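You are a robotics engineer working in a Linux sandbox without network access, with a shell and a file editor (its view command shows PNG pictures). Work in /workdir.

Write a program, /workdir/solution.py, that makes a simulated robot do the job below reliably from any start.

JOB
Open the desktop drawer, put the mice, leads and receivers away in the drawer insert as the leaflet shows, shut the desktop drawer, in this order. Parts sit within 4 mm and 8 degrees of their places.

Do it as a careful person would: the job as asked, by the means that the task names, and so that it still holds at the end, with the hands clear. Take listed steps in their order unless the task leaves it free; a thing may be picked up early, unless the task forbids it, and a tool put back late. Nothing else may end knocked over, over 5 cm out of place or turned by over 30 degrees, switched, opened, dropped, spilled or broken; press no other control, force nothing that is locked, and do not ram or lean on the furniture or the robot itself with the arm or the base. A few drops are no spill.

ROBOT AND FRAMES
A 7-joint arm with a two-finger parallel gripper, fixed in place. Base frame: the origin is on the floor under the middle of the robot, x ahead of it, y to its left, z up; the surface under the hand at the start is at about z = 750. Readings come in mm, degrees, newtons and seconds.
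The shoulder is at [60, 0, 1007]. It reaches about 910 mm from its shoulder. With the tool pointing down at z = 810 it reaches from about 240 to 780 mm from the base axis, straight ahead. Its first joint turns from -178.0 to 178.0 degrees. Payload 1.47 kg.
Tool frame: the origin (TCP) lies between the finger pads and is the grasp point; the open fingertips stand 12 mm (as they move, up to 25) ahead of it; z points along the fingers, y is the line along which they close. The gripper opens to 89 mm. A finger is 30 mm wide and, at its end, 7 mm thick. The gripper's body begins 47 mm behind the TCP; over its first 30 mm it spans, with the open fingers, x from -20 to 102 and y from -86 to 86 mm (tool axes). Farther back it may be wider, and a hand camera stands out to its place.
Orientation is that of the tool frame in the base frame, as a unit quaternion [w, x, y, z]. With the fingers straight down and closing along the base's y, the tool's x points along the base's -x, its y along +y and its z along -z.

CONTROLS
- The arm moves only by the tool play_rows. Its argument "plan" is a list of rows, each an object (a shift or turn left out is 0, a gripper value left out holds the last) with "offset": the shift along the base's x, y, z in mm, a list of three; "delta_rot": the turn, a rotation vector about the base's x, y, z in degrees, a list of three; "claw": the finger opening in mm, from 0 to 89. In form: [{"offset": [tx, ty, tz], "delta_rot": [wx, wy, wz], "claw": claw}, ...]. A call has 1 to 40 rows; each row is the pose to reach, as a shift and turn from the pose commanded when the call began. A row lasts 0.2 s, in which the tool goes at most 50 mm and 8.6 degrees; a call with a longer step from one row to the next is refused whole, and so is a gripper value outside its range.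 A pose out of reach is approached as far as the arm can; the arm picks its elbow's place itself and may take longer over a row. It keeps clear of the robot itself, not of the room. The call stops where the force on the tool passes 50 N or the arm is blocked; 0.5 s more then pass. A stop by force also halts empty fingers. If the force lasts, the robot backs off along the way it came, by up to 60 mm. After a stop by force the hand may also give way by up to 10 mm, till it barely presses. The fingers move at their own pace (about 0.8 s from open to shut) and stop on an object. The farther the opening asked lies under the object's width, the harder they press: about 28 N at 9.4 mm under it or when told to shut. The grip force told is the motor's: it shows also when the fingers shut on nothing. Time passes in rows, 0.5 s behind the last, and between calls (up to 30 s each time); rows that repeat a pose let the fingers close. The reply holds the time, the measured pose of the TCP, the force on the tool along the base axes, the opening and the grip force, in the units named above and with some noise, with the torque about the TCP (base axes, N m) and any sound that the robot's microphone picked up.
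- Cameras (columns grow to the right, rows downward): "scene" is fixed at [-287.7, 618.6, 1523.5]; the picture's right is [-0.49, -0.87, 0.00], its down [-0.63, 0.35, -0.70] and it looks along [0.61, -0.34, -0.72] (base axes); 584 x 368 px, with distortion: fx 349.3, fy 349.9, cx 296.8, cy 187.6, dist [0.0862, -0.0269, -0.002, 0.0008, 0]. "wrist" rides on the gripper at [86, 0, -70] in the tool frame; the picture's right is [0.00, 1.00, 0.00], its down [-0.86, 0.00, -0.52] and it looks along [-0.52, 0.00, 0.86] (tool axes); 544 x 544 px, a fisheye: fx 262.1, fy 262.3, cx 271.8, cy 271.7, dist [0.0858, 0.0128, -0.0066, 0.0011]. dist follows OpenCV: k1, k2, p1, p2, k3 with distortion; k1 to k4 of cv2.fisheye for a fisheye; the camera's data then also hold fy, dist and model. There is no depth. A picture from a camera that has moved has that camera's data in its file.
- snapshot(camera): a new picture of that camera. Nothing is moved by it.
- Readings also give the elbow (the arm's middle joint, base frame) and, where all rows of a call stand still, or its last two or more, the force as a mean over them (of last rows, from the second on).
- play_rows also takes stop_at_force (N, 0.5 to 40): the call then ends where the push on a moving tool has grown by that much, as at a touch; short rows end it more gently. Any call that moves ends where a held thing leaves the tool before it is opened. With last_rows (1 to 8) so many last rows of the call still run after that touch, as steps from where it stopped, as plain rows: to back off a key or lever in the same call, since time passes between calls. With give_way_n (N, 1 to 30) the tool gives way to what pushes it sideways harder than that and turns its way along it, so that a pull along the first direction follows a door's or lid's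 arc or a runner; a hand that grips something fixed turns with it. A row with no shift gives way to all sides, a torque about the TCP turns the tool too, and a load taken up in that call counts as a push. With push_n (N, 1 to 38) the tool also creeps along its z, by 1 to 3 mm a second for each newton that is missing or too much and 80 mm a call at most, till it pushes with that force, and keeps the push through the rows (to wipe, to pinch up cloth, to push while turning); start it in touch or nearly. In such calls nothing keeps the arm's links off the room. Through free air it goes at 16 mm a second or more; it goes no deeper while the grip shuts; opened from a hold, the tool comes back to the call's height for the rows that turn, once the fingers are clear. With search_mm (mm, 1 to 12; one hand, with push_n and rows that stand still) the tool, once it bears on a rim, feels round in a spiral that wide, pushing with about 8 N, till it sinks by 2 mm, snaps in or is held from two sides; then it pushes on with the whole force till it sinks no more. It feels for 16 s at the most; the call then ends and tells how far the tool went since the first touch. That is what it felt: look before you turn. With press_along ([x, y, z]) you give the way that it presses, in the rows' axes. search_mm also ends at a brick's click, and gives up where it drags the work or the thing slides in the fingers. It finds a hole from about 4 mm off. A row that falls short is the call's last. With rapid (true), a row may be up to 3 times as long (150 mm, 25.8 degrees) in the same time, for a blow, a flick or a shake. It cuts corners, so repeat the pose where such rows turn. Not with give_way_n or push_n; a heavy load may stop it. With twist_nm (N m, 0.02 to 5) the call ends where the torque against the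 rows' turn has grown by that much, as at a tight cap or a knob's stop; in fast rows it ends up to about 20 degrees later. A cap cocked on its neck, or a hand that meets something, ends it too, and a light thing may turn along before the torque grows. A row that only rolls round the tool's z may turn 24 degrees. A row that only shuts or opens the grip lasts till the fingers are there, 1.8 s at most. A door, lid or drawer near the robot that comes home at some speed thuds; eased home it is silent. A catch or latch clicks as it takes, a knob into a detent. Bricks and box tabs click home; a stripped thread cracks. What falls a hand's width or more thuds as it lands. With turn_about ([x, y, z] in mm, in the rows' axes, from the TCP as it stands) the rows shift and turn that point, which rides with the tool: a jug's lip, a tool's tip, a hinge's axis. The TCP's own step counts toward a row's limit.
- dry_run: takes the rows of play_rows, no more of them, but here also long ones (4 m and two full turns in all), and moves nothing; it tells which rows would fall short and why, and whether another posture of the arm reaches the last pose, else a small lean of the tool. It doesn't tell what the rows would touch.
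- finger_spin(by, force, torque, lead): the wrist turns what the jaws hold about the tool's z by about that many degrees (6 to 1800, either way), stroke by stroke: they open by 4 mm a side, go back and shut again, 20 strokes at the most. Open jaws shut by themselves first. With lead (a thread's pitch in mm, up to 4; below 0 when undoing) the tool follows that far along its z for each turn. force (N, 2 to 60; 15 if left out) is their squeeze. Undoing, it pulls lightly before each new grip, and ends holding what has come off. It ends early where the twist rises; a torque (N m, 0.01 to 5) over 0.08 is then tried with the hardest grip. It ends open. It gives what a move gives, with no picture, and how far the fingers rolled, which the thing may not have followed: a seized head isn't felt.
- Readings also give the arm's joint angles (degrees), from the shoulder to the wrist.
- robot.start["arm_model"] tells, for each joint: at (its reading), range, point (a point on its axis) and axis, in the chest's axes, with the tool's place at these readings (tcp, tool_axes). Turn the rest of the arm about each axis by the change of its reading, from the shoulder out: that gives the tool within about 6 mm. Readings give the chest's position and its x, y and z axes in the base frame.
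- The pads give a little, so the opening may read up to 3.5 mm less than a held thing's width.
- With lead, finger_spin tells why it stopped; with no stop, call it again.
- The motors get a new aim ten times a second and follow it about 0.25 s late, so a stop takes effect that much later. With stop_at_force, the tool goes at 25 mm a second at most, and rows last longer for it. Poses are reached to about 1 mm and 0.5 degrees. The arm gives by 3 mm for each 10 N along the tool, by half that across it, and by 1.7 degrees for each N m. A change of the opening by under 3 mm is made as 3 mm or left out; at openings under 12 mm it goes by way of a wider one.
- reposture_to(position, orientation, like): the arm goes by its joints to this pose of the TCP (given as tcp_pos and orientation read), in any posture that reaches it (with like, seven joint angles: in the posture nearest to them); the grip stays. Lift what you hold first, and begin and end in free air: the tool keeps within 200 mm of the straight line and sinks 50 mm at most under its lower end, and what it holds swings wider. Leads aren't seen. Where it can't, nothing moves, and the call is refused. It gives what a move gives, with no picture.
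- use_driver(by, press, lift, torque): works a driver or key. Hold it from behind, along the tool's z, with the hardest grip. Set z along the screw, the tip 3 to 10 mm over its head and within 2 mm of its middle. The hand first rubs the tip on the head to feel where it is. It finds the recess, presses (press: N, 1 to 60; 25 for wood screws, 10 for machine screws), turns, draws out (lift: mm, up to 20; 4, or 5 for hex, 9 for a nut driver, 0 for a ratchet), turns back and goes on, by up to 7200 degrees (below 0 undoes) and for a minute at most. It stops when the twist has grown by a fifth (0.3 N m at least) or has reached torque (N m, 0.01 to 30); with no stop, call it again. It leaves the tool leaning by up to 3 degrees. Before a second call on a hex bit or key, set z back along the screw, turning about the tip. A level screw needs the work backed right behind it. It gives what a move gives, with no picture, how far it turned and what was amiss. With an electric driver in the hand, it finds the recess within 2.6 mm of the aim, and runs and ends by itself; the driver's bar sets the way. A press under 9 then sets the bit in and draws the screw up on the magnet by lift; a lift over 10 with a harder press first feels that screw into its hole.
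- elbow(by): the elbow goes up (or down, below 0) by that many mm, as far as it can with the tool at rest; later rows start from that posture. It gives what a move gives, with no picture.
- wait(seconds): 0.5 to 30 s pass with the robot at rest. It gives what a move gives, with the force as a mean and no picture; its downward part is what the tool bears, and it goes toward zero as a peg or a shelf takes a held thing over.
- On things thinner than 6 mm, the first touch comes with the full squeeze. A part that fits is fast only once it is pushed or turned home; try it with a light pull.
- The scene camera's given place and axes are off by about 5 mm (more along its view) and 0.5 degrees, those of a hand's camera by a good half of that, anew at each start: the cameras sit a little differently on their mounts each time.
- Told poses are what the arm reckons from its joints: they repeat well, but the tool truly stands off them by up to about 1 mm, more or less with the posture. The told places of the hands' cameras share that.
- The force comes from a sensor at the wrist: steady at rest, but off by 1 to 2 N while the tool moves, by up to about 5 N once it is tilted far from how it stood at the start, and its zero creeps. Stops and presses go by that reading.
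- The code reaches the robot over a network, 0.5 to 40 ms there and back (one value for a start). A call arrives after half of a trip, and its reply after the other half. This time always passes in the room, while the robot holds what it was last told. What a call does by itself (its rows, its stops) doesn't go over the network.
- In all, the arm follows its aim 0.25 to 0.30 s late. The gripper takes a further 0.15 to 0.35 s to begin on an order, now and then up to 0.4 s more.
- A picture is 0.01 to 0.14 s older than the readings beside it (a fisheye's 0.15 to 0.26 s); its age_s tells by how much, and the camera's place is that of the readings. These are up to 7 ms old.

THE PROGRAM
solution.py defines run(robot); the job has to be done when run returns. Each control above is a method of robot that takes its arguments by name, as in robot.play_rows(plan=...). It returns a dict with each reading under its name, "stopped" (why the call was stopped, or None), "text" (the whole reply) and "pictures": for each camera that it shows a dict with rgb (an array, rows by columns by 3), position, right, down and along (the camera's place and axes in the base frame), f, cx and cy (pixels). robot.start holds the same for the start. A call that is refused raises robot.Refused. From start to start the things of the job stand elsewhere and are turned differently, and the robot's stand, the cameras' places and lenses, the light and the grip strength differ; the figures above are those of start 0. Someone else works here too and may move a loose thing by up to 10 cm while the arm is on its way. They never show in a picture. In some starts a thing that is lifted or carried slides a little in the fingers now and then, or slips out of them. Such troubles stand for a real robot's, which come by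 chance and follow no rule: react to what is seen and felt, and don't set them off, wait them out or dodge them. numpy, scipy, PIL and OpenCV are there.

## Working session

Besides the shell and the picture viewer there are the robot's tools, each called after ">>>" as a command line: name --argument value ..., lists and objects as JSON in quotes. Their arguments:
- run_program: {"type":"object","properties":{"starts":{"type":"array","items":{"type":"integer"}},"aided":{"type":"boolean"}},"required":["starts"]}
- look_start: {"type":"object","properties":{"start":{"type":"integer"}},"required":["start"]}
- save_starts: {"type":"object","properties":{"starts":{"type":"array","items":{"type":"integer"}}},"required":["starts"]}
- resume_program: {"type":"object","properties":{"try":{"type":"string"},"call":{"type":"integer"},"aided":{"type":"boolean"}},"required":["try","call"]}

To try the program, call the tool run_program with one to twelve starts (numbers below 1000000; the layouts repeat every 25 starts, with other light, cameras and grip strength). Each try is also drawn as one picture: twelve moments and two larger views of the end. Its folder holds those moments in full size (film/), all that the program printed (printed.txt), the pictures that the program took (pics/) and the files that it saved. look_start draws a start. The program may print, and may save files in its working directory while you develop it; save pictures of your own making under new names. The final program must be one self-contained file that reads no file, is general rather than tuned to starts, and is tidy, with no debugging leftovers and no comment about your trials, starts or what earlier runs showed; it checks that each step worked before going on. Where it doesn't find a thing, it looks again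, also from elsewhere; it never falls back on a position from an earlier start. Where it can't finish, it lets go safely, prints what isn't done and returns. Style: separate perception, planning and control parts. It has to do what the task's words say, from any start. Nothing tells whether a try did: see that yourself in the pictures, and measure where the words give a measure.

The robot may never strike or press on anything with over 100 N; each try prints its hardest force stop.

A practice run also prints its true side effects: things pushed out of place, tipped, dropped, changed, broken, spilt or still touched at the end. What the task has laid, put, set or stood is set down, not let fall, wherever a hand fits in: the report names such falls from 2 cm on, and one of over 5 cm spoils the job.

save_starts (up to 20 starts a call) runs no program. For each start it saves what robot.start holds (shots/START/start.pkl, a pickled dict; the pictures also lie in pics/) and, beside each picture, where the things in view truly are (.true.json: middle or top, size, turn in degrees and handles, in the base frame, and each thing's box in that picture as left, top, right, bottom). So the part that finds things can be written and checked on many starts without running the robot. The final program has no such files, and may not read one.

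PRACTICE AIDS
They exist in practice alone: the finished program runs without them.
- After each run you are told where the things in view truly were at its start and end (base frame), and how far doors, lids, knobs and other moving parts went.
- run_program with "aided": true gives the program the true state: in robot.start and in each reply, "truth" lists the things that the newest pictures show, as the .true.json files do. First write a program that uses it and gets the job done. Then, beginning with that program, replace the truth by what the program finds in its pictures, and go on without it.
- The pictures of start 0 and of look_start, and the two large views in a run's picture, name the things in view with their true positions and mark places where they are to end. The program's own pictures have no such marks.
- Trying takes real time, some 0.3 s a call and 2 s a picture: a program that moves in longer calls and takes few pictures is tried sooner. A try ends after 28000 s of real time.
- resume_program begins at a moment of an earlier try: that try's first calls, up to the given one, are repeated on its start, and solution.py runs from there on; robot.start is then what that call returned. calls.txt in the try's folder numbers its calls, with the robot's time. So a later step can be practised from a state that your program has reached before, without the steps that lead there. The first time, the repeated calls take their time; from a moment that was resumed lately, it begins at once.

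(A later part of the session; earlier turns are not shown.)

```bash
cd /workdir; cat src/c4_tumbled.py src/c3_things.py
```

```text
# ---- Things that have fallen on or against something, and may lie at any angle

WAYS_TO_LIE = {**{mouse: (mouse, back, side) for mouse, back, side in zip(MICE, MICE_ON_BACK, MICE_ON_SIDE)},
               LEAD: (LEAD,), RECEIVER: LYING_RECEIVERS}
COMPASS = np.array([(np.cos(angle), np.sin(angle)) for angle in np.radians(np.arange(0, 360, 15))])


class Patches:
    """A map's votes on where a thing of some kind may be: above 0 for, below 0 against."""

    def __init__(self, surface, kind, known, walls):
        self.surface, rays = surface, surface.points - surface.view.eye
        feet = surface.points - rays * (surface.LEVEL - 1) / rays[..., 2:]
        telling = (surface.seen & surface.view.sees(feet, walls)).astype(np.float32)
        for thing in known:
            if thing.kind.light == kind.light:
                cells = surface.drawn_at(apply(thing.pose, thing.kind.body))
                outline = cv2.convexHull(cells[:, ::-1].round().astype(np.int32))
                cv2.fillConvexPoly(telling, outline, 0)
                cv2.polylines(telling, [outline], True, 0, 2)
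        light, dark = np.minimum(2 * surface.light, 1), surface.dark
        own, other = (light, dark) if kind.light else (dark, light)
        if kind is LEAD:  # its band and its plug make gaps in it
            own = cv2.morphologyEx(own * telling * (ndimage.maximum_filter(light, 3) < 0.5), cv2.MORPH_CLOSE,
                                   cv2.getStructuringElement(cv2.MORPH_ELLIPSE, (13, 13)))
        self.votes = (telling * np.maximum(1.6 * own - 0.6, 0.3 * other - 0.6)).astype(np.float32)
        self.blurred = ndimage.gaussian_filter(self.votes, np.median(kind.size) / 4 / surface.STEP)

    def votes_for(self, points):
        return ndimage.map_coordinates(self.blurred, self.surface.drawn_at(points).T, order=1)

    def votes_within(self, bodies):
        """For each of these convex bodies, the sum of the votes within its outline."""
        cells = self.surface.drawn_at(bodies)
        middles = cells.mean(1, keepdims=True)
        corners = np.take_along_axis(cells - middles, (cells @ COMPASS.T).argmax(1)[..., None], 1)
        sides = np.roll(corners, -1, axis=1) - corners
        areas = (corners[..., 0] * sides[..., 1] - corners[..., 1] * sides[..., 0]) / 2
        spots = np.array([middles + outward * (corners + along * sides) for along in (1 / 6, 1 / 2, 5 / 6)
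                          for outward in np.sqrt(np.arange(0.1, 1, 0.2))], np.float32)
        votes = cv2.remap(self.votes.T, spots.reshape(len(spots), -1, 2), None, cv2.INTER_LINEAR)
        return (votes.mean(0).reshape(areas.shape) * areas).sum(1)


def likely_spots(kind, patches, cabinet):
    """Points in the room at which several maps agree that there is something, the surest first."""
    step = max(min(kind.size) / 4, 4)
    points = apply(cabinet.pose, grid(*(np.arange(*span, step) for span in (*DESK_STRIP, (4, 100)))))
    votes = sum(part.votes_for(points) for part in patches)
    while votes.max() > 0.6:
        spot = points[votes.argmax()]
        votes[np.linalg.norm(points - spot, axis=1) < 0.6 * max(kind.size)] = 0
        yield spot


def fit_patches(kind, spot, patches, cabinet):
    """The pose near the spot in which the kind covers the patches best, and how well it does."""
    body = kind.body[::2] - (0, 0, kind.size[2] / 2)
    floor = cabinet.insert[2, 3] - 9 if cabinet.contains(spot) else DESK_HEIGHT
    area = np.prod(sorted(kind.size)[1:]) / SurfaceMap.STEP ** 2

    def misfit(numbers):
        turns = Rotation.from_euler("ZXY", numbers[3:].T, degrees=True).as_matrix()
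        bodies = body @ turns.transpose(0, 2, 1) + numbers[:3].T[:, None]
        buried = np.maximum(floor - bodies[..., 2].min(1), 0)
        return buried / 10 - sum(part.votes_within(bodies) for part in patches) / area

    reach = 0.45 * max(kind.size)
    bounds = [(middle - reach, middle + reach) for middle in spot] + [(-200, 200), (-75, 75), (-45, 45)]
    best = optimize.differential_evolution(misfit, bounds, popsize=12, maxiter=80, tol=0.005, polish=False,
                                           recombination=0.9, vectorized=True, updating="deferred", seed=0)
    yaw, pitch, roll = best.x[3:]
    middle = shift(*best.x[:3]) @ turn(z=yaw) @ turn(x=pitch) @ turn(y=roll)
    return middle @ shift(z=-kind.size[2] / 2), -best.fun


def levelled(pose):
    """The pose, laid flat on the desk if it is nearly so."""
    if pose[2, 3] > DESK_HEIGHT + 4 or pose[2, 2] < 0.99:
        return pose
    return shift(*pose[:2, 3], DESK_HEIGHT) @ turn(z=bearing(pose[:3, 0]))


def find_tumbled(kind, maps, known, cabinet):
    """Things of this kind, other than the known ones, however they lie; the clearest first."""
    walls = cabinet.boxes()[:-1]
    patches = [Patches(surface, kind, known, [wall.grown(1) for wall in walls]) for surface in maps]
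    found = []
    for spot in itertools.islice(likely_spots(kind, patches, cabinet), 3):
        telling = [part for part in patches if abs(part.votes_for(spot[None])[0]) > 0.02]
        views = sorted({part.surface.view for part in telling},
                       key=lambda view: np.linalg.norm(view.eye - spot))[:4]
        for way in WAYS_TO_LIE[kind]:
            pose, cover = fit_patches(way, spot, telling, cabinet)
            for start in (pose, other_way_round(way, pose)):
                fit = fit_shape(shape_of(way, "anything"), start, views, (3, 3, 3, 6, 4, 4), 6, walls)
                thing = Thing(way, levelled(fit.pose))
                marked = way in MICE and has_marks(way, fit.pose, views)
                if (fit.support > (0.6 if kind is RECEIVER else 0.42) and cover > 0.5 and is_outside(thing, walls)
                        and not any(overlap(thing, other) for other in known)):
                    found.append((fit.support * cover * (1 + 0.1 * fit.pose[2, 2] + 0.25 * marked), thing))
    return best_first(found)


def searches_for(kind, world, desk, insert, thorough):
    """What one search after another finds of a kind that is missing; desk and insert are maps."""
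    cabinet = world.cabinet
    if kind is RECEIVER:
        yield find_strays(desk, world.things(), cabinet.boxes())
        yield find_strays(insert, world.things(), cabinet.blinds())
    if insert:
        yield find_tumbled(kind, insert, world.things(), cabinet)
    if thorough:
        ways = [way for way in FALLEN if way.standing is kind and kind is not RECEIVER]
        yield [thing for thing in find_things(desk, ways, cabinet.boxes())
               if not any(overlap(thing, other) for other in world.things())]
        yield find_tumbled(kind, desk + insert, world.things(), cabinet)


def take_stock(world, desk, insert, thorough):
    """Find the loose things anew, in maps of the desk and of the insert."""
    world.maps = desk
    world.learn(find_things(desk, (*MICE, LEAD, STAND), world.cabinet.boxes()))
    for stand in world.all_loose(STAND):
        world.learn(world.loose + receivers_in(stand, desk))
    for kind in world.missing():
        for found in searches_for(kind, world, desk, insert, thorough):
            world.learn(world.loose + found)
            if kind not in world.missing():
                break


# ---- The things

FLAT = np.array([1, 1, 0, 0, 0, 2])  # the freedom of a thing that lies flat on a known surface
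END_FOR_END = turn(z=180)


@functools.lru_cache(maxsize=None)
def shape_of(kind, backdrop):
    """The kind's edges in front of the "desk", the blue "insert" or "anything"."""
    lines, small = [], kind in (RECEIVER, *LYING_RECEIVERS)
    if small and (backdrop == "desk" or kind.standing):  # only the top stands out
        top = rounded_rectangle(0, 0, *np.ptp(kind.body[:, :2], axis=0) - 0.6, 1) + kind.top - (0, 0, 0.3)
        return Shape([(top, LIGHT_LEFT)], step=1.5)
    if kind in MICE:
        lines = with_mirror_image(MOUSE_WELL, DARK_LEFT) + sum(map(dark_line, MOUSE_SEAMS), [])
    if kind is BLACK_MOUSE:
        lines += with_mirror_image(MOUSE_WHEEL, LIGHT_LEFT)
    if kind in (LEAD, LEAD_ON_BACK):
        lines = [(LEAD_BAND, BLUE_LEFT)] + with_mirror_image(LEAD_PLUG_SIDE, LIGHT_LEFT)
        lines += [(apply(END_FOR_END, corners), contrast) for corners, contrast in lines]
    if kind is LEAD_ON_SIDE:
        lines = [(apply(end, LEAD_BAND) * (0.7, 1, 1.5), BLUE_LEFT) for end in (IDENTITY, END_FOR_END)]
    dark = {"desk": MUCH_DARKER_LEFT, "insert": GREY_LEFT, "anything": BLACK_LEFT}[backdrop]
    outline = LIGHT_LEFT if kind.light else DARK_BLUISH_LEFT if kind is STAND else dark
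    body = kind.body[kind.body[:, 2] > 5] if kind is WHITE_MOUSE else kind.body  # its foot is in shade
    return Shape(lines, [(body, outline)], step=1.5 if small else 3)


def other_way_round(kind, pose):
    return pose @ shift(*kind.top) @ END_FOR_END @ shift(*-kind.top)


def grey_at(view, pose, points):
    return view.colours(view.project(apply(pose, points))).mean(-1)


def blueness(colours):
    return (colours[..., 2] - colours[..., 0]) / (colours.mean(-1) + 15)


def heading_evidence(kind, pose, view):
    """Above 0 where the thing's wheel or silver plug is at the end that the pose says."""
    def stands_out(candidate, line, half_width):
        points = np.linspace(*line, 7)[:, None] + grid(np.linspace(-half_width, half_width, 13), [0], [0])
        profile = grey_at(view, candidate, points).mean(0)
        return np.abs(profile - np.linspace(profile[0], profile[-1], len(profile))).max() + 3

    def mark(candidate):
        if kind in MICE:
            return stands_out(candidate, np.multiply(MOUSE_WHEEL, (0, 1, 1)), 9)
        if kind in LYING_RECEIVERS:
            return stands_out(candidate, [(0, y, 0.8 * kind.size[2]) for y in (-10, -15)], 12)
        return grey_at(view, candidate, np.array(LEAD_PLUG)[:, None] + grid((-1.5, 0, 1.5), [0], [0])).max(1).mean()

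    ends = apply(pose, grid([0], (-25, 25), [kind.size[2]]))
    if kind not in (*MICE, LEAD, *LYING_RECEIVERS) or not view.sees(ends).all():
        return 0.0
    return float(np.log((mark(pose) + 1) / (mark(other_way_round(kind, pose)) + 1)))


def plug_depth(pose, view, blinds):
    """How far a lead's silver plug lies under its band, as a close view from either end shows it."""
    eye_x, eye_y, eye_z = apply(inverse(pose), view.eye)
    side = np.sign(eye_y)

    def shift_of_far_edge(y, across, weights):
        shifts = -side * np.arange(-5, 5, 0.1)
        colours = view.colours(view.project(apply(pose, grid(across, y + shifts, [LEAD_FACE]))))
        profile = (colours @ weights).reshape(len(across), -1).mean(0)
        return shifts[ndimage.gaussian_filter1d(profile, 5, order=1).argmin()]

    middle_line = apply(pose, grid([0], range(-32, 13, 4), [LEAD_FACE]))
    if abs(eye_y) < 25 + 3 * abs(eye_x) or not view.sees(middle_line, blinds).all():
        return 0.0
    end = LEAD_PLUG_ENDS[int(side < 0)]
    plug = shift_of_far_edge(end, (-1, 0, 1), (1, 0, 0))
    band = shift_of_far_edge(-7.9 * side, (-7, -6, -5, -4, 4, 5, 6, 7), (-1, 0, 1))
    return float((plug - band) * (eye_z - LEAD_FACE) / (eye_y - end))


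def fit_thing(kind, pose, views, error, backdrop="desk", blinds=()):
    """Fit a thing whose pose is known to about error mm, and find which way round it lies."""
    def fit_from(start):
        return fit_shape(shape_of(kind, backdrop), start, views, FLAT * error, reach, blinds)

    pixel = min(np.linalg.norm(view.eye - pose[:3, 3]) / view.focal[0] for view in views)
    reach = int(np.clip(2 * error / pixel, 4, 24))
    fit = fit_from(pose)
    if error > 4 and 0.15 < fit.support < 0.8:
        others = [fit_from(pose @ displacement(sign * error * np.array(step))) for sign in (1, -1)
                  for step in ((1, 0, 0, 0, 0, 0), (0, 1, 0, 0, 0, 0), (0, 0, 0, 0, 0, 1.5))]
        fit = max([fit] + others, key=lambda entry: entry.support)
    if kind in MICE_ON_SIDE:
        return max(fit, fit_from(other_way_round(kind, fit.pose)), key=lambda entry: entry.support)
    if sum(heading_evidence(kind, fit.pose, view) for view in views) < -0.1:
        fit = fit_from(other_way_round(kind, fit.pose))
    return fit


class SurfaceMap:
    """The desk or the insert as one view shows it, drawn from above."""

    STEP = 2.5
    LEVEL = 14.0  # what is this high over the surface is drawn in its true place

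    def __init__(self, view, frame, ranges, backdrop, blinds):
        self.view, self.frame, self.backdrop = view, frame, backdrop
        self.origin = np.array(ranges)[:, 0]
        axes = [np.arange(low, high, self.STEP) for low, high in ranges]
        points = apply(frame, grid(*axes, [self.LEVEL])).reshape(*map(len, axes), 3)
        self.points = points
        self.seen = view.sees(points, blinds) & (unit(view.eye - points)[..., 2] > 0.55)
        colours = view.colours(view.project(points)).clip(0, 255)
        colours[~self.seen] = np.median(colours[self.seen], axis=0) if self.seen.any() else 128
        if backdrop == "desk":
            ground = cv2.medianBlur(colours.astype(np.uint8), 81).astype(np.float32)
            tone = colours[..., :2].mean(-1) / (ground[..., :2].mean(-1) + 1)
            self.light = np.clip((tone - 1) / 0.35, 0, 1)
            self.dark = np.clip((0.85 - ndimage.grey_opening(tone, 7)) / 0.5, 0, 1)
        else:
            blue = blueness(cv2.GaussianBlur(colours, (0, 0), 0.6))
            ground = np.median(colours[blue >= np.median(blue)], axis=0)
            foreign = np.clip(2 - 3 * blue / max(blueness(ground), 0.1), 0, 1)
            tone = colours[..., 0] / ground[2]
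            self.light, self.dark = foreign * (tone > 1), foreign * (tone < 0.75)

    def cells(self, points):
        cells = (apply(inverse(self.frame), points)[..., :2] - self.origin) / self.STEP
        return tuple(np.moveaxis(np.clip(cells.round(), 0, np.subtract(self.seen.shape, 1)), -1, 0)
                     .astype(int))

    def drawn_at(self, points):
        """Where points of any height are drawn, in cells and fractions of cells."""
        eye, points = (apply(inverse(self.frame), part) for part in (self.view.eye, points))
        rays = points - eye
        spots = eye[:2] + rays[..., :2] * (self.LEVEL - eye[2]) / np.minimum(rays[..., 2:], -1)
        return (spots - self.origin) / self.STEP

    def shows_bare(self, points):
        cells = self.cells(points)
        return self.seen[cells] & (np.maximum(self.light, self.dark)[cells] < 0.5)

    def sighted(self, pose, height):
        """Where a thing is whose patch is drawn at the pose, but is at this height over the surface."""
        ray = self.view.eye - apply(pose, (0, 0, self.LEVEL))
        return shift(*ray[:2] * (height - self.LEVEL) / ray[2]) @ pose

    def patches(self, width, length, light, least):
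        """Poses at which a patch of this size stands out from what is around it, best first."""
        seen = self.seen.astype(np.float32)
        strength = ((self.light if light else self.dark) * seen).astype(np.float32)
        side = np.arange(-26, 27) * self.STEP
        spots, yaws, scores = grid(side, side, [0]), np.arange(0, 180, 15), []
        for yaw in yaws:
            x, y, _ = np.abs(apply(turn(z=-yaw), spots)).T
            beyond = np.maximum(x - width / 2, y - length / 2).reshape(len(side), -1)
            means = []
            for part in (beyond < -2, (beyond > 4) & (beyond < 12)):
                kernel = (part / part.sum()).astype(np.float32)
                share, total = (cv2.filter2D(m, -1, kernel, borderType=cv2.BORDER_CONSTANT)
                                for m in (seen, strength))
                means.append(total / np.maximum(share, 0.8 if not means else 0.3))
            scores.append(means[0] - means[1])
        best = np.max(scores, axis=0)
        peaks = np.argwhere((best == ndimage.maximum_filter(best, 13)) & (best > least))
        return [self.frame @ shift(*(self.origin + peak * self.STEP))
                @ turn(z=yaws[np.argmax([score[tuple(peak)] for score in scores])])
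                for peak in sorted(peaks, key=lambda peak: -best[tuple(peak)])[:6]]


def has_marks(kind, pose, views):
    """Whether a mouse shows its wheel, and a lead its blue band and its plug, in any of the views."""
    def band(view):
        points = grid((-4, 0, 4), (-30, 0, 30), [kind.size[2] - 1])
        blue = blueness(view.colours(view.project(apply(pose, points))).reshape(3, 3, 3).mean(0))
        return blue[1] - max(blue[0], blue[2])

    if kind in (*MICE, LEAD) and max(heading_evidence(kind, pose, view) for view in views) < 0.5:
        return False
    return kind.name != LEAD.name or max(map(band, views)) > 0.15


def overlap(first, second):
    """Whether two things would take up the same room."""
    return first.box.distance(second.middle) < 3 or second.box.distance(first.middle) < 3


def is_outside(thing, boxes):
    return all(box.distance(thing.middle) > 3 for box in boxes)


def views_showing(maps, pose):
    """Of the maps' views that show this spot, the three that look down on it most steeply."""
    views = [surface.view for surface in maps if surface.seen[surface.cells(pose[:3, 3])]]
    return sorted(views, key=lambda view: -unit(view.eye - pose[:3, 3])[2])[:3]


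def best_first(found):
    """The things of (score, thing) pairs by falling score, leaving out any that overlap a better one."""
    things = []
    for _, thing in sorted(found, key=lambda entry: -entry[0]):
        if not any(overlap(thing, other) for other in things):
            things.append(thing)
    return things


def find_things(maps, kinds, blinds):
    """All things of these kinds that lie flat on the desk, the clearest first."""
    found = []
    for kind in kinds:
        width = np.ptp(kind.body[:, 0]) - 1
        settled = []
        for surface in maps:
            for pose in surface.patches(width, kind.size[1] - 4, kind.light, 0.25):
                views = views_showing(maps, pose)
                if not views or any(gap(pose, done)[0] < 25 for done in settled):
                    continue
                fit = fit_thing(kind, pose, views, 6, "desk", blinds)
                thing = Thing(kind, fit.pose)
                if (fit.support > (0.55 if kind.standing else 0.42) and fit.seen > 0.4
                        and has_marks(kind, fit.pose, views) and is_outside(thing, blinds)):
                    found.append((fit.support - 0.2 * (kind is STAND), thing))
                    settled += [fit.pose] * (fit.support > 0.65)
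    return best_first(found)


def is_white(thing, views):
    """Whether the top of a small thing is lighter than what is round it, on every side."""
    width, length = np.ptp(thing.kind.body[:, :2], axis=0)
    top = thing.pose @ shift(*thing.kind.top)
    sides = np.array([(1, 0, 0), (-1, 0, 0), (0, 1, 0), (0, -1, 0)]) * (width / 2 + 14, length / 2 + 14, 0)
    inside = grid((-width / 4, width / 4), (-length / 4, length / 4), [0])
    ratios = [grey_at(view, top, inside).mean() / np.sort(grey_at(view, top, sides))[-2] for view in views]
    return np.median(ratios) > 1.15


def find_strays(maps, known, blinds):
    """Receivers that stand or lie on the mapped surface, or lie on the stand, the clearest first."""
    found = []
    for surface in maps:
        for pose in surface.patches(14, 18, True, 0.2):
            views = views_showing(maps, pose)
            under = {thing.kind for thing in known if thing.box.distance(apply(pose, (0, 0, 14))) < 4}
            if not views or under - {STAND}:
                continue
            ways = [(RECEIVER, 0), *itertools.product(LYING_RECEIVERS, {0, STAND.size[2] * bool(under)})]
            for kind, floor in ways:
                start = raised(surface.sighted(pose, floor + kind.size[2]), floor) @ shift(*-kind.top[:2])
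                fit = fit_thing(kind, start @ turn(z=90 * (kind is RECEIVER)), views, 5, "desk", blinds)
                thing = Thing(kind, fit.pose)
                if (fit.support > 0.6 and fit.seen > 0.6 and is_white(thing, views)
                        and is_outside(thing, blinds) and not any(overlap(thing, other) for other in known)):
                    found.append((fit.support * fit.seen ** 0.5, thing))
    return best_first(found)


def receivers_in(stand, maps):
    """The receivers that stand in the slots of the stand."""
    found = []
    for slot in (stand.pose @ slot for slot in STAND_SLOTS):
        views = views_showing(maps, slot)
        fit = views and fit_thing(RECEIVER, slot, views, 2)
        if fit and fit.support > 0.65 and gap(fit.pose, slot)[0] < 3.5:
            found.append(Thing(RECEIVER, slot))
    return found


def insert_shape():
    holes = [rounded_rectangle(*pocket[:2, 3], *size) for pockets, size in
             ((MOUSE_POCKETS, (61, 105, 20)), (LEAD_POCKETS, (30.4, 86, 7))) for pocket in pockets]
    shape = Shape([(hole, DARK_LEFT) for hole in holes], step=2.5)
    shape.lines += [Edges.line(rounded_rectangle(*slot[:2, 3], 12.8, 5.2, 0.2), DARK_LEFT, 1.2)
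                    for slot in RECEIVER_SLOTS]
    return shape


def fit_insert(pose, views, error, blinds):
    return fit_shape(insert_shape(), pose, views, (error, error, 0, 0, 0, error / 6), 4 + 3 * error, blinds)


def fit_held(kind, tool, hold, view):
    """The tool's pose in the frame of the thing that it holds, which may have slid from hold."""
    across = np.abs(hold[:3, 1])
    freedom = np.r_[np.array([0.7, 0.7, 2]) - 0.4 * across, 0.5 + across]
    expected, shape = tool @ inverse(hold), shape_of(kind, "insert")
    lengthwise = (0,) if kind is RECEIVER else (0, -7, 7, -14, 14, -21, 21)
    fits = [(fit_shape(shape, shift(z=-slide) @ expected @ shift(y=y), [view], freedom * (1 + abs(y) / 7), 8),
             0.05 * bool(y) + 0.01 * bool(slide)) for y in lengthwise for slide in (0, 5)]
    best, _ = max(fits, key=lambda entry: entry[0].support - entry[1])
    return inverse(best.pose) @ tool if best.support > 0.35 else hold
```

```bash
cd /workdir; cat src/b1_models.py
```

```text
def loft(rings, power, taper=0.0):
    """Points on a stack of rounded rings, each given as height, half width, rear and front."""
    angles = np.linspace(0, 2 * np.pi, 40, endpoint=False)
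    x, y = (np.sign(v) * np.abs(v) ** (2 / power) for v in (np.cos(angles), np.sin(angles)))
    return np.vstack([np.c_[half * x * (1 - taper * y), rear + (front - rear) * (y + 1) / 2,
                            np.full(len(x), z)] for z, half, rear, front in rings])


def rounded_rectangle(x, y, width, length, radius):
    """A closed outline in the plane z = 0, anticlockwise."""
    points = []
    for quarter, (sx, sy) in enumerate(((1, 1), (-1, 1), (-1, -1), (1, -1))):
        for angle in np.radians(90 * quarter + np.linspace(0, 90, 6)):
            points.append((x + sx * (width / 2 - radius) + radius * np.cos(angle),
                           y + sy * (length / 2 - radius) + radius * np.sin(angle), 0))
    return np.array(points + points[:1])


# ---- The hand, in the tool frame

FULL_OPENING = 89.0
FINGER_HALF_WIDTH = 15.0
CAMERA = (86.0, 0.0, -70.0)
HAND_BODY = Box((-25, 25), (-52, 52), (-150, -47))
HAND_FITTINGS = [Box((25, 108), (-16, 16), (-100, -65)),     # camera and bracket
                 Box((-57, -25), (-17, 17), (-122, -82)),    # connector
                 Box((-45, 45), (-45, 45), (-290, -110))]    # wrist
# Edges of one half of the open hand, as the hand's camera sees them.
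HAND_EDGES = [([(-11.1, -44.4, 11.2), (10.2, -44.35, 11.15)], DARK_LEFT),
              ([(-15.05, -44.45, -21.0), (-14.95, -44.4, 7.6)], DARK_LEFT),
              ([(15.2, -46.5, 10.45), (15.25, -50.1, 10.4)], DARK_LEFT),
              ([(15.25, -51.45, 7.45), (15.15, -51.55, -4.9)], DARK_LEFT),
              ([(7.25, -65.35, -34.55), (7.1, -73.25, -42.25)], DARK_LEFT),
              ([(24.4, -28.0, -46.4), (22.8, -37.8, -46.85), (23.0, -42.9, -48.85),
                (22.85, -46.35, -51.05), (22.3, -48.55, -53.4), (22.8, -49.0, -57.0),
                (21.9, -50.6, -67.15)], LIGHT_LEFT)]


def fingertip_reach(opening):
    """How far the fingertips stand ahead of the TCP; they swing on links 55 mm long."""
    return float(np.sqrt(55 ** 2 - (opening / 2 - 9) ** 2) - 30)


def finger_boxes(opening):
    boxes = []
    for side in (IDENTITY, turn(z=180)):
        tip = side @ shift(0, opening / 2, fingertip_reach(opening))
        boxes += [Box((-FINGER_HALF_WIDTH, FINGER_HALF_WIDTH), (0, 7), (-42, 0), tip),
                  Box((-12, 12), (7, 12), (-42, -9), tip),
                  Box((-14, 14), (-7, 40), (-8, 8), tip @ shift(0, 8, -44) @ turn(x=-45)),
                  Box((-14, 14), (-8, 43), (-100, -66), tip)]
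    return boxes


# ---- The things. Each has its origin under its middle and is gripped across its x.


@dataclass(frozen=True, eq=False)
class Kind:
    name: str
    size: tuple
    body: np.ndarray      # points whose convex hull makes its outline
    light: bool           # lighter than the desk
    grip_height: float    # of the fingertips over its underside
    play: float = 2.0     # how far off it may be and still go into its place
    probes: int = 5       # at so many spots it is tried there
    sunk: float = 3.0     # this close to the bottom of its place it is surely in
    standing: object = None       # for a thing that has fallen over: what it is when it stands,
    rotation: tuple = (0, 0, 0)   # and the turn that it has made

    @property
    def top(self):
        """The middle of its body's upper face."""
        return np.r_[(self.body.min(0) + self.body.max(0))[:2] / 2, self.body[:, 2].max()]

    def box(self, pose=IDENTITY):
        width, length, height = self.size
        return Box((-width / 2, width / 2), (-length / 2, length / 2), (0, height), pose)


MOUSE_RINGS = [(1, 27, -49.5, 49), (7, 28.2, -50.6, 50), (18, 28, -49.7, 48.9),
               (24, 25.6, -44.2, 40.6), (28, 21.2, -30.2, 18), (31.5, 8, -12, 6)]
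MOUSE_SEAMS = [[(-25, 0.7, 24.3), (-22, 0.7, 27.2), (-16, 0.7, 30), (-7, 0.7, 31.6),
                (7, 0.7, 31.6), (16, 0.7, 30), (22, 0.7, 27.2), (25, 0.7, 24.3)],
               [(0, 3, 31.8), (0, 12, 31.2)], [(0, 40, 24.3), (0, 46, 20.6)]]
MOUSE_WELL = [(0, 13.9, 30.7), (3.5, 15.4, 30.5), (4.3, 17, 30.6), (4.3, 34.3, 27), (3.5, 36.6, 25.2),
              (0, 38.4, 24.4)]  # its right half
MOUSE_WHEEL = [(3, 20, 30.5), (3, 34, 28)]  # its right side
LEAD_RINGS = [(1, 9.8, -39.5, 39.5), (4, 10.5, -39.8, 39.8), (13, 10.2, -40, 40),
              (16, 6.9, -38.6, 38.6)]
LEAD_BAND = [(8, 7.5, 17), (-8, 7.5, 17)]
LEAD_PLUG_SIDE = [(2.3, -27, 14), (2.3, -10, 14)]
LEAD_PLUG = [(0, y, 15.5) for y in range(-25, -11, 2)]  # the silver one
LEAD_PLUG_ENDS = (-27.3, -8.75)
LEAD_FACE = 16.0  # the height of the band's rim and of the plugs; upside down, the plugs lie 3 mm lower
RECEIVER_RINGS = [(12, 7.9, -3.9, 3.9), (32.8, 7.9, -3.9, 3.9), (33.6, 7.2, -3.2, 3.2)]
PLUG_LENGTH = 11.0


def fallen(kind, rotation, grip_height):
    """The kind as it lies after this turn, again with its origin under its middle."""
    size = tuple(np.abs(apply(turn(*rotation), kind.size)).round())
    frame = shift(z=size[2] / 2) @ turn(*rotation) @ shift(z=-kind.size[2] / 2)
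    return Kind(kind.name, size, apply(frame, kind.body), kind.light, grip_height,
                standing=kind, rotation=rotation)


WHITE_MOUSE = Kind("white mouse", (56, 100, 32), loft(MOUSE_RINGS, 3, 0.04), True, grip_height=10)
BLACK_MOUSE = Kind("black mouse", (56, 100, 32), loft(MOUSE_RINGS, 3, 0.04), False, grip_height=10)
LEAD = Kind("lead", (26, 82, 17), loft(LEAD_RINGS, 4.8), False, grip_height=7, sunk=1.5)
RECEIVER = Kind("receiver", (16, 8, 33), loft(RECEIVER_RINGS, 8), True,
                grip_height=19, play=0.55, probes=13, sunk=5.5)
STAND = Kind("receiver stand", (40, 90, 20), Box((-20, 20), (-45, 45), (0, 20)).surface(), False,
             grip_height=4)
MICE = (WHITE_MOUSE, BLACK_MOUSE)
MICE_ON_BACK = tuple(fallen(mouse, (0, 180, 0), 10) for mouse in MICE)
MICE_ON_SIDE = tuple(fallen(mouse, (0, 90, 0), 22) for mouse in MICE)  # the underside faces -x
LEAD_ON_SIDE = fallen(LEAD, (0, 90, 0), 7)
LEAD_ON_BACK = fallen(LEAD, (0, 180, 0), 3)  # passes for an upright one, but for a close look
LYING_RECEIVERS = (fallen(RECEIVER, (-90, 0, 0), 2.5),                 # the plug points to -y
                   fallen(RECEIVER, (-69.28, 69.28, 69.28), 4))
FALLEN = (*MICE_ON_BACK, *MICE_ON_SIDE, LEAD_ON_SIDE, *LYING_RECEIVERS)
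STOWING_ORDER = (WHITE_MOUSE, BLACK_MOUSE, LEAD, RECEIVER)
STAND_SLOTS = [shift(0, y, 20 - PLUG_LENGTH) @ turn(z=90) for y in (-22, 22)]


@dataclass(eq=False)
class Thing:
    kind: Kind
    pose: np.ndarray

    @property
    def box(self):
        return self.kind.box(self.pose)

    @property
    def middle(self):
        return self.box.pose[:3, 3]

    @property
    def on_desk(self):
        """Whether it lies flat on the desk."""
        return self.pose[2, 3] < DESK_HEIGHT + 2 and self.pose[2, 2] > 0.999


# ---- The leaflet: a sheet that leans back. Its origin is the middle of its lower edge.

SHEET = turn(x=60)
SHEET_SIZE = (420, 300)
LEAFLET_DARK_DRAWINGS = [[(57.5, 45.5), (194, 45.5), (194, 89.5), (57.5, 89.5)],
                         [(-94, 70.5), (34.5, 44), (44, 77.5), (-82.5, 102.5)],
                         [(-197, 190), (-111.5, 172.5), (-106, 194.5), (-191, 211.5)]]
LEAFLET_PALE_DRAWINGS = [[(-197, 57.5), (-111, 40), (-105, 62.5), (-190, 79.5)],
                         [(105, 188), (190, 170.5), (196, 193), (111, 209.5)],
                         [(-100, 165), (0, 146), (0, 197), (-100, 215)],
                         [(0, 164), (99, 146), (99, 200), (0, 214)]]
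LEAFLET_MICE = [(90, 59), (114, 59), (138, 59), (161.5, 59)]  # in the view from above

# ---- The cabinet. Its origin is on the desk under the middle of the shut drawer's front;
#      x points to the right and y to the back.

DESK_HEIGHT = 750.0
DESK_STRIP = ((-560, 560), (-355, 80))  # the part of the desk that is searched, in x and y
HALF_FRONT = 262.0
CABINET_TOP = 88.0
DRAWER_TRAVEL = 165.0
HANDLE = (0.0, -31.0, 55.0)
HANDLE_THICKNESS = 10.0
LEAFLET_FOOT = shift(0, 25, CABINET_TOP)
INSERT = shift(0, 95, 27)  # the middle of its top face, with the drawer shut
INSERT_RANGES = ((-238.5, 238.5), (-76, 76))
MOUSE_POCKETS = [shift(x, -4.8, -9) for x in (-126, -42, 42, 126)]
LEAD_POCKETS = [shift(x, 16.2, -6.5) for x in (-198, 198)]
RECEIVER_SLOTS = [shift(x, -47.9, -PLUG_LENGTH) for x in (-198, 198)]


@dataclass
class Cabinet:
    pose: np.ndarray
    leaflet: np.ndarray
    opened: float = 0.0

    @property
    def is_open(self):
        return self.opened > DRAWER_TRAVEL - 8

    @property
    def drawer(self):
        return self.pose @ shift(y=-self.opened)

    @property
    def insert(self):
        return self.drawer @ INSERT

    def at(self, x, y, z):
        return apply(self.pose, (x, y, z))

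    def contains(self, point):
        """Whether the point is in or over the drawer."""
        return bool(Box(*INSERT_RANGES, (-30, 200), self.insert).distance(point) < 5)

    def with_insert_at(self, insert):
        """The cabinet as it must stand for its insert to have this pose."""
        opened = self.opened - (inverse(self.insert) @ insert)[1, 3]
        return Cabinet(insert @ inverse(INSERT) @ shift(y=opened), self.leaflet, opened)

    def carcass_boxes(self):
        width, height = SHEET_SIZE
        return [Box((-HALF_FRONT, HALF_FRONT), (20, 260), (0, CABINET_TOP), self.pose),
                Box((-width / 2, width / 2), (0, height), (-20, 0), self.leaflet @ SHEET)]

    def front_box(self):
        return Box((-HALF_FRONT, HALF_FRONT), (0, 18), (0, CABINET_TOP - 1), self.drawer)

    def handle_boxes(self):
        return [Box(x, y, (50, 60), self.drawer)
                for x, y in (((-53, 53), (-36, -26)), ((-53, -43), (-26, 0)), ((43, 53), (-26, 0)))]

    def tray_boxes(self):
        return [Box(x, y, (0, top), self.drawer)
                for x, y, top in (((-248, -239), (18, 181), 39), ((239, 248), (18, 181), 39),
                                  ((-248, 248), (173, 181), 39), ((-239, 239), (18, 173), 27))]

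    def blinds(self):
        """What may hide a part of the insert."""
        return self.carcass_boxes() + [self.front_box()]

    def boxes(self):
        return self.carcass_boxes() + [self.front_box()] + self.handle_boxes() + self.tray_boxes()


@dataclass(eq=False)
class Place:
    kind: Kind
    local: np.ndarray  # in the insert's frame
    stowed: bool = False  # the hand has put a thing in
    filled: bool = False  # and that was still there at the last look

    @property
    def depth(self):
        return -self.local[2, 3]


@dataclass
class World:
    """What is known: the cabinet, the places in its insert, and the things that are not in one."""

    cabinet: Cabinet
    places: list
    loose: list = field(default_factory=list)
    maps: list = field(default_factory=list)  # of the desk

    def pose_of(self, place):
        return self.cabinet.insert @ place.local

    def empty_places(self, kind):
        return [place for place in self.places if place.kind is kind and not place.filled]

    def all_loose(self, kind):
        return [thing for thing in self.loose if thing.kind.name == kind.name]

    def missing(self):
        """The kinds of which fewer things are known than places are empty."""
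        return [kind for kind in STOWING_ORDER if len(self.all_loose(kind)) < len(self.empty_places(kind))]

    def things(self):
        return self.loose + [Thing(p.kind, self.pose_of(p)) for p in self.places if p.filled]

    def riders(self, thing):
        """The receivers that move along with the thing, if that is their stand."""
        slots = [thing.pose @ slot for slot in STAND_SLOTS if thing.kind is STAND]
        return [other for other in self.loose
                if other.kind is RECEIVER and any(gap(other.pose, slot)[0] < 5 for slot in slots)]

    def movable(self):
        """The loose things, apart from those that ride on the stand."""
        riders = [rider for thing in self.loose for rider in self.riders(thing)]
        return [thing for thing in self.loose if thing not in riders]

    def astray(self):
        """The loose things that lie in the drawer, or on or against something."""
        return [thing for thing in self.movable() if not thing.on_desk]

    def without(self, thing):
        gone = [thing, *self.riders(thing)]
        return replace(self, loose=[other for other in self.loose if other not in gone])

    def with_drawer_open(self):
        return replace(self, cabinet=replace(self.cabinet, opened=DRAWER_TRAVEL))

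    def moved(self, thing, pose):
        """The thing, and after it its riders, as they would be with the thing at this pose."""
        move = pose @ inverse(thing.pose)
        return [Thing(part.kind, move @ part.pose) for part in (thing, *self.riders(thing))]

    def learn(self, found):
        """Take the things found, clearest first, as the loose ones: no more than there can be."""
        self.loose = []
        for thing in found:
            places = [place for place in self.places if place.kind.name == thing.kind.name]
            most = sum(not place.filled for place in places) if places else 1
            if len(self.all_loose(thing.kind)) < most:
                self.loose.append(thing)

    def correct(self, thing, pose):
        for part, moved in zip([thing, *self.riders(thing)], self.moved(thing, pose)):
            part.pose = moved.pose

    def is_bare(self, points):
        return np.any([surface.shows_bare(points) for surface in self.maps], axis=0).all()


def places_for(mice):
    """The insert's places, for these kinds of mice from left to right."""
    return ([Place(kind, pocket) for kind, pocket in zip(mice, MOUSE_POCKETS)]
            + [Place(LEAD, pocket) for pocket in LEAD_POCKETS]
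            + [Place(RECEIVER, slot) for slot in RECEIVER_SLOTS])
```

```bash
cd /workdir; cat dev/rec.py dev/t17.py dev/hook.py dev/chaos.py dev/ls.sh dev/ed.py
```

```text
from lib import *
NM={'white travel mouse':WHITE_MOUSE,'black travel mouse':BLACK_MOUSE,'tied lead':LEAD,'white receiver':RECEIVER,'receiver stand':STAND}
KN={k.name:k for k in NM.values()};KN.update({k.name+str(i):k for i,k in enumerate((*FALLEN,LEAD_ON_BACK))});KN.update(receiver0=LYING_RECEIVERS[0],receiver1=LYING_RECEIVERS[1])
def rdir(run): return sorted(glob.glob('/workdir/runs/%s*'%run))[0]
def load(run,n):
    r=pickle.load(open(rdir(run)+'/p%03d.pkl'%n,'rb'))
    if n<=5 and os.path.exists(rdir(run)+'/p006.pkl') and not r['state']: r['mount0']=r['mount'];r['mount']=pickle.load(open(rdir(run)+'/p006.pkl','rb'))['mount']
    r['picture']=sharpened(r['picture'])
    hand=[b.grown(1).placed(r['tool']) for b in (*finger_boxes(r['opening']),HAND_BODY)]
    r['view']=View(r['picture'],r['tool']@r['mount'],hand) if r['picture'].get('model')=='fisheye' else View(r['picture'],told_camera_pose(r['picture']))
    if r['state']:
        s=r['state'];W=World(Cabinet(*s['cab']),places_for([WHITE_MOUSE]*2+[BLACK_MOUSE]*2),[Thing(KN[k],p) for k,p in s['loose']])
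        for p,f in zip(W.places,s['filled']): p.filled=p.stowed=f
        r['world']=W
    r['things']=[Thing(NM[t['name']],shift(*t['centre'])@turn(z=t['yaw']-(90 if NM[t['name']] is STAND else 0))@shift(z=-NM[t['name']].size[2]/2)) for t in r['truth'] or [] if t['name'] in NM]
    return r
def every(run):
    for f in sorted(glob.glob(rdir(run)+'/p[0-9]*.pkl')): yield int(f[-7:-4]),load(run,int(f[-7:-4]))
def near(r,kind,P=None):
    P=r['tool'][:3,3] if P is None else P
    return min([t for t in r['things'] if t.kind is kind],key=lambda t:np.linalg.norm(t.middle-P),default=None)
def zoom(v,P,half,size=300,gamma=.6):
    c=v.project(np.array(P));h=half*270/np.linalg.norm(P-v.eye);s=size/2/h
    g=(np.stack(np.meshgrid(np.arange(size),np.arange(size)),-1)+.5)/s-.5+c-h
    return (255*(np.clip(v.colours(g),0,255)/255)**gamma).astype('u1')
from rec import *
def maps_of(run,ns):
    rs=[load(run,n) for n in ns];W=rs[0]['world'];c=W.cabinet
    ranges=[(-s/2,s/2) for s in (477,152)]
    desk=[SurfaceMap(r['view'],c.pose,DESK_STRIP,'desk',c.boxes()) for r in rs]
    ins=[SurfaceMap(r['view'],c.insert,ranges,'insert',c.blinds()) for r in rs]
    T={}
    for r in rs:
        for t in r['truth']:
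            if t['name'] in NM: T[tuple(np.round(t['centre']))]=t
    return rs,c,desk,ins,list(T.values())
def approx(t):
    k=NM[t['name']];return Thing(k,shift(*t['centre'])@turn(z=t['yaw']-(90 if k is STAND else 0))@shift(z=-k.size[2]/2))
def draw(rs,th,n=2):
    vs=[r['view'] for r in rs if r['view'].sees(th.middle[None])[0]]
    vs=sorted(vs,key=lambda v:np.linalg.norm(v.eye-th.middle))[:n]
    return np.vstack([crop(v,Shape([],[(th.kind.body,DARK_LEFT)],3),th.pose,150,8) for v in (vs*2)[:n]])
if __name__=='__main__':
  ims=[]
  for run,ns in (('024_start100',range(19,24)),('025_start100',range(25,34)),('029_start7',range(32,41))):
    rs,c,desk,ins,T=maps_of(run,ns);C=inverse(c.pose)
    known=[approx(t) for t in T if t['tilt']<2]
    def show(th,tag):
        t=min(T,key=lambda t:np.linalg.norm(t['centre']-th.middle));known.append(th);ims.append(draw(rs,th))
        print(run[:3],tag,th.kind.name,th.kind.rotation[1],apply(C,th.middle).round(),t['name'][:9],(th.middle-t['centre']).round(),'tilt',round(np.degrees(np.arccos((th.pose@turn(*th.kind.rotation))[2,2]))),t['tilt'])
    for th in find_things(desk,(*MICE,LEAD,*MICE_ON_BACK,*MICE_ON_SIDE,LEAD_ON_SIDE),c.boxes()):
        if not any(overlap(th,k) for k in known): show(th,'flat')
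    for kind in STOWING_ORDER:
      n=lambda: sum(NM[t['name']] is kind for t in T)-sum(k.kind.name==kind.name for k in known)
      if kind is RECEIVER:
        for m,b in ((desk,c.boxes()),(ins,c.blinds())):
          for th in find_strays(m,known,b)[:n()]: show(th,'stray')
      for m in (ins,desk+ins):
        while n():
          t0=time.time();r=find_tumbled(kind,m,known,c)
          if not r: print('none',kind.name,len(m));break
          show(r[0],'%.0fs'%(time.time()-t0))
  ims+=[ims[0]*0]*(-len(ims)%9)
  save('/tmp/o.png',np.vstack([np.hstack(ims[i:i+9]) for i in range(0,len(ims),9)]))


# ---------------- DEV HOOK ----------------
import pickle as _pk, sys as _sys, time as _time, traceback as _tb
np.set_printoptions(suppress=True,linewidth=200,precision=1)
_L=open('log.txt','w'); _S={'n':0,'truth':None,'t':0,'calls':0}
def _log(*a): print(*a,file=_L,flush=True)
def _vec(T): return np.r_[T[:3,3],Rotation.from_matrix(T[:3,:3]).as_rotvec(degrees=True)]
def _kn(k): return k.name+('' if not k.standing else str((*FALLEN,LEAD_ON_BACK).index(k)))
def _who():
    f=_sys._getframe(2);n=[]
    while f and len(n)<6:
        if not f.f_code.co_name.startswith(('_','<')): n.append(f.f_code.co_name)
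        f=f.f_back
    return '<'.join(n)
_call=Arm.call
def _c(self,control,aim=None,**a):
    _S['calls']+=1
    try: _call(self,control,aim,**a)
    finally:
        r=self._r
        _log('#%d'%_S['calls'],'t%.0f'%r['t'],_who(),len(a.get('plan',[])),self.pose[:3,3],'' if aim is None else 'e%s'%(self.pose-aim)[:3,3],'w',self.opening,'g',r['grasp_force'],'F',r['force'],'j',np.round(r['joint angles']).astype(int),self.stopped or '', (r['text'][r['text'].find('sound'):][:60] if 'sound' in r['text'] else ''))
Arm.call=_c
_note=Arm.note
def _n(self,r): self._r=r; _note(self,r)
Arm.note=_n
def _p(self,camera):
    r=self.robot.snapshot(camera=camera); _S['n']+=1; _S['calls']+=1; _S['truth']=r.get('truth')
    J=_S.get('job');W=J and J.world
    st=W and dict(cab=(W.cabinet.pose,W.cabinet.leaflet,W.cabinet.opened),loose=[(_kn(t.kind),t.pose) for t in W.loose],filled=[p.filled for p in W.places])
    _pk.dump(dict(picture=r['pictures'][camera],truth=r.get('truth'),tool=self.arm.pose,opening=self.arm.opening,mount=self.mount,who=_who(),state=st,call=_S['calls'],extra=_S.get('extra')),open('p%03d.pkl'%_S['n'],'wb'))
    _log('#%d PIC %d'%(_S['calls'],_S['n']),_who(),'cpu %.0f'%_time.process_time())
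    if W:
        C=inverse(W.cabinet.pose)
        for t in r.get('truth') or []:
            if t['name'] in _NM and t['tilt']>4 and 'survey' in _who():
                k=(t['name'],tuple(t['centre']),t['tilt'])
                if k not in _S: _S[k]=1;_log('    TRUE',t['name'],apply(C,t['centre']).round(),'yaw',round(wrap(t['yaw']-bearing(W.cabinet.pose[:3,0]))),'tilt',t['tilt'])
    return sharpened(r['pictures'][camera])
Cameras.picture=_p
_NM={'white travel mouse':WHITE_MOUSE,'black travel mouse':BLACK_MOUSE,'tied lead':LEAD,'white receiver':RECEIVER,'receiver stand':STAND}
def _err(kind,pose):
    ts=[t for t in _S['truth'] or [] if _NM.get(t['name']) is kind]
    if not ts: return ''
    c=apply(pose,(0,0,kind.size[2]/2)); t=min(ts,key=lambda t:np.linalg.norm(t['centre']-c))
    T=shift(*t['centre'])@turn(z=t['yaw']-(90 if kind is STAND else 0))
    e=_vec(inverse(T)@pose@shift(z=kind.size[2]/2))
    if kind in (STAND,RECEIVER): e[5]=(wrap(bearing(pose[:3,0])-bearing(T[:3,0]))+90)%180-90; e[3:5]=0
    return 'err '+str(e)
def _wrap(name,show):
    f=globals()[name]
    def g(*a,**k):
        r=f(*a,**k)
        try: _log('   ',name,show(r,*a))
        except Exception as e: _log('   ',name,'?',e)
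        return r
    globals()[name]=g
_wrap('fit_held',lambda r,kind,tool,hold,*a: None if r is None else '%s change %s prior %s post %s'%(kind.name,_vec(hold@inverse(r)),_err(kind,tool@inverse(hold)),_err(kind,tool@inverse(r))))
_wrap('fit_insert',lambda r,pose,*a:'%.2f seen %.2f change %s'%(r.support,r.seen,_vec(inverse(pose)@r.pose)))
_wrap('find_camera_mount',lambda r,p,m: r is not None and _vec(inverse(m)@r))
_wrap('plug_depth',lambda r,*a:'%.1f'%r)
_sv=Lookout.survey
def _survey(self,W,*a):
    _sv(self,W,*a);C=inverse(W.cabinet.pose)
    _log('    SURVEY',''.join('01'[int(p.filled)] for p in W.places),' '.join((_kn(t.kind)[0] if t.kind is not STAND else 'S')+(_kn(t.kind)[-1] if t.kind.standing else '')+('' if t.on_desk else '^%d'%np.degrees(np.arccos(min(t.pose[2,2],1))))+'(%d,%d,%d)'%tuple(apply(C,t.middle).round()) for t in W.loose),'MISSING' if W.missing() else '')
Lookout.survey=_survey
_wrap('receivers_in',lambda r,*a:len(r))
_wrap('fit_cabinet',lambda r,*a:r is not None and _vec(r))
_ft=fit_thing
def fit_thing(kind,pose,*a,**k):
    r=_ft(kind,pose,*a,**k)
    if _sys._getframe(1).f_code.co_name not in('find_things','find_strays','receivers_in'): _log('    fit',_kn(kind),'%.2f seen %.2f'%(r.support,r.seen),'change',_vec(inverse(pose)@r.pose)[[0,1,5]],_err(kind,r.pose))
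    return r
_co=Handler.carry_out
def _carry(self,world,tr):
    _S['extra']=dict(kind=_kn(tr.thing.kind),hold=tr.grip.hold,goal=tr.goal,place=tr.place and world.places.index(tr.place))
    h=tr.grip.hold;C=inverse(world.cabinet.pose)
    _log('== TRANSFER',_kn(tr.thing.kind),_vec(C@tr.thing.pose)[[0,1,5]],'->',_vec(C@tr.goal)[[0,1,5]],'place' if tr.place else 'desk','az%d lean%d cost %.1f'%(bearing(h[:3,0]),round(np.degrees(np.arcsin(h[2,0]))),tr.cost))
    return _co(self,world,tr)
Handler.carry_out=_carry
_fi=Handler.feel_in
def _f(self,tool,place):
    n=_S['calls'];r=_fi(self,tool,place);d=self.arm.pose[:3,3]-tool[:3,3]
    _log('    feel_in',place.kind.name,r,'probes',(_S['calls']-n)//2,'at',np.array([d@tool[:3,0],d@tool[:3,1],d[2]]));return r
Handler.feel_in=_f
_ji=Job.__init__
def _j(self,robot): _S['job']=None; _ji(self,robot); _S['job']=self
Job.__init__=_j
_print=print
def print(*a,**k):
    if 'file' not in k: _print('**',*a,file=_L,flush=True); a=('#%d'%_S['calls'],)+a
    if 'file' in k or not any(w in str(a[-1]) for w in ('slipped','drop.')): _print(*a,**k)
_run=run
def run(robot):
    t0=_time.time()
    try: _run(robot)
    except Exception: _print(_tb.format_exc()[-250:]); _log(_tb.format_exc())
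    _print('calls',_S['calls'],'pics',_S['n'],'cpu %.0f wall %.0f'%(_time.process_time(),_time.time()-t0))

_C={'left':NDROPS,'rng':None}
_fr=Driver.follow_route
def _chaos(self,world,goal,load):
    arm=self.arm
    if _C['rng'] is None: _C['rng']=np.random.default_rng(int(abs(arm.pose[:3,3].sum())*1000)+SEED)
    rng=_C['rng']
    if not(load and _C['left'] and world.cabinet.is_open and rng.random()<PDROP): return _fr(self,world,goal,load)
    _C['left']-=1
    legs=Room(world).route(arm.aim,goal,arm.roll,arm.opening,load)
    rows=sum((l.rows(40) for l in legs),[])
    k=min(int(len(rows)*rng.uniform(.35,1.05)),len(rows)-1,36);rows=rows[:k+1]+[rows[k]]*2
    plan=[{"offset":w.tolist(),"delta_rot":s.tolist()} for w,s in (difference(arm.aim,p) for p in rows)]
    for p in plan[max(k-1,0):]: p['claw']=float(min(arm.opening+20,89))
    arm.call('play_rows',rows[-1],plan=plan)
    _log('DROP at',apply(inverse(world.cabinet.pose),arm.pose[:3,3]).round())
    raise Slipped('drop')
Driver.follow_route=_chaos
#!/bin/bash
# short log without routine fits
/workdir/dev/lg.sh $1 ${2:-0} ${3:-9999} ${4:-0} | grep -v "PIC\|fit_insert\|fit white\|fit black\|fit lead\|fit rec\|receivers_in\|feel_in.*True\|fit_held\|fit_cab\|camera_mount" | sed -E 's/ g [0-9.]+ F / F /; s/ j \[.*\] / /; s/== TRANSFER/>/; s/ mouse//; s/travel //; s/\.[0-9]?([] ])/\1/g; s/ cost.*//' | cut -c1-150
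def sub(p,a,b):
    p='/workdir/src/'+p; s=open(p).read(); assert s.count(a)>=1,(p,a); open(p,'w').write(s.replace(a,b,1))
def between(p,a,b,new):
    p='/workdir/src/'+p; s=open(p).read(); i=s.index(a); j=s.index(b,i) if b else len(s); open(p,'w').write(s[:i]+new+s[j:])
```

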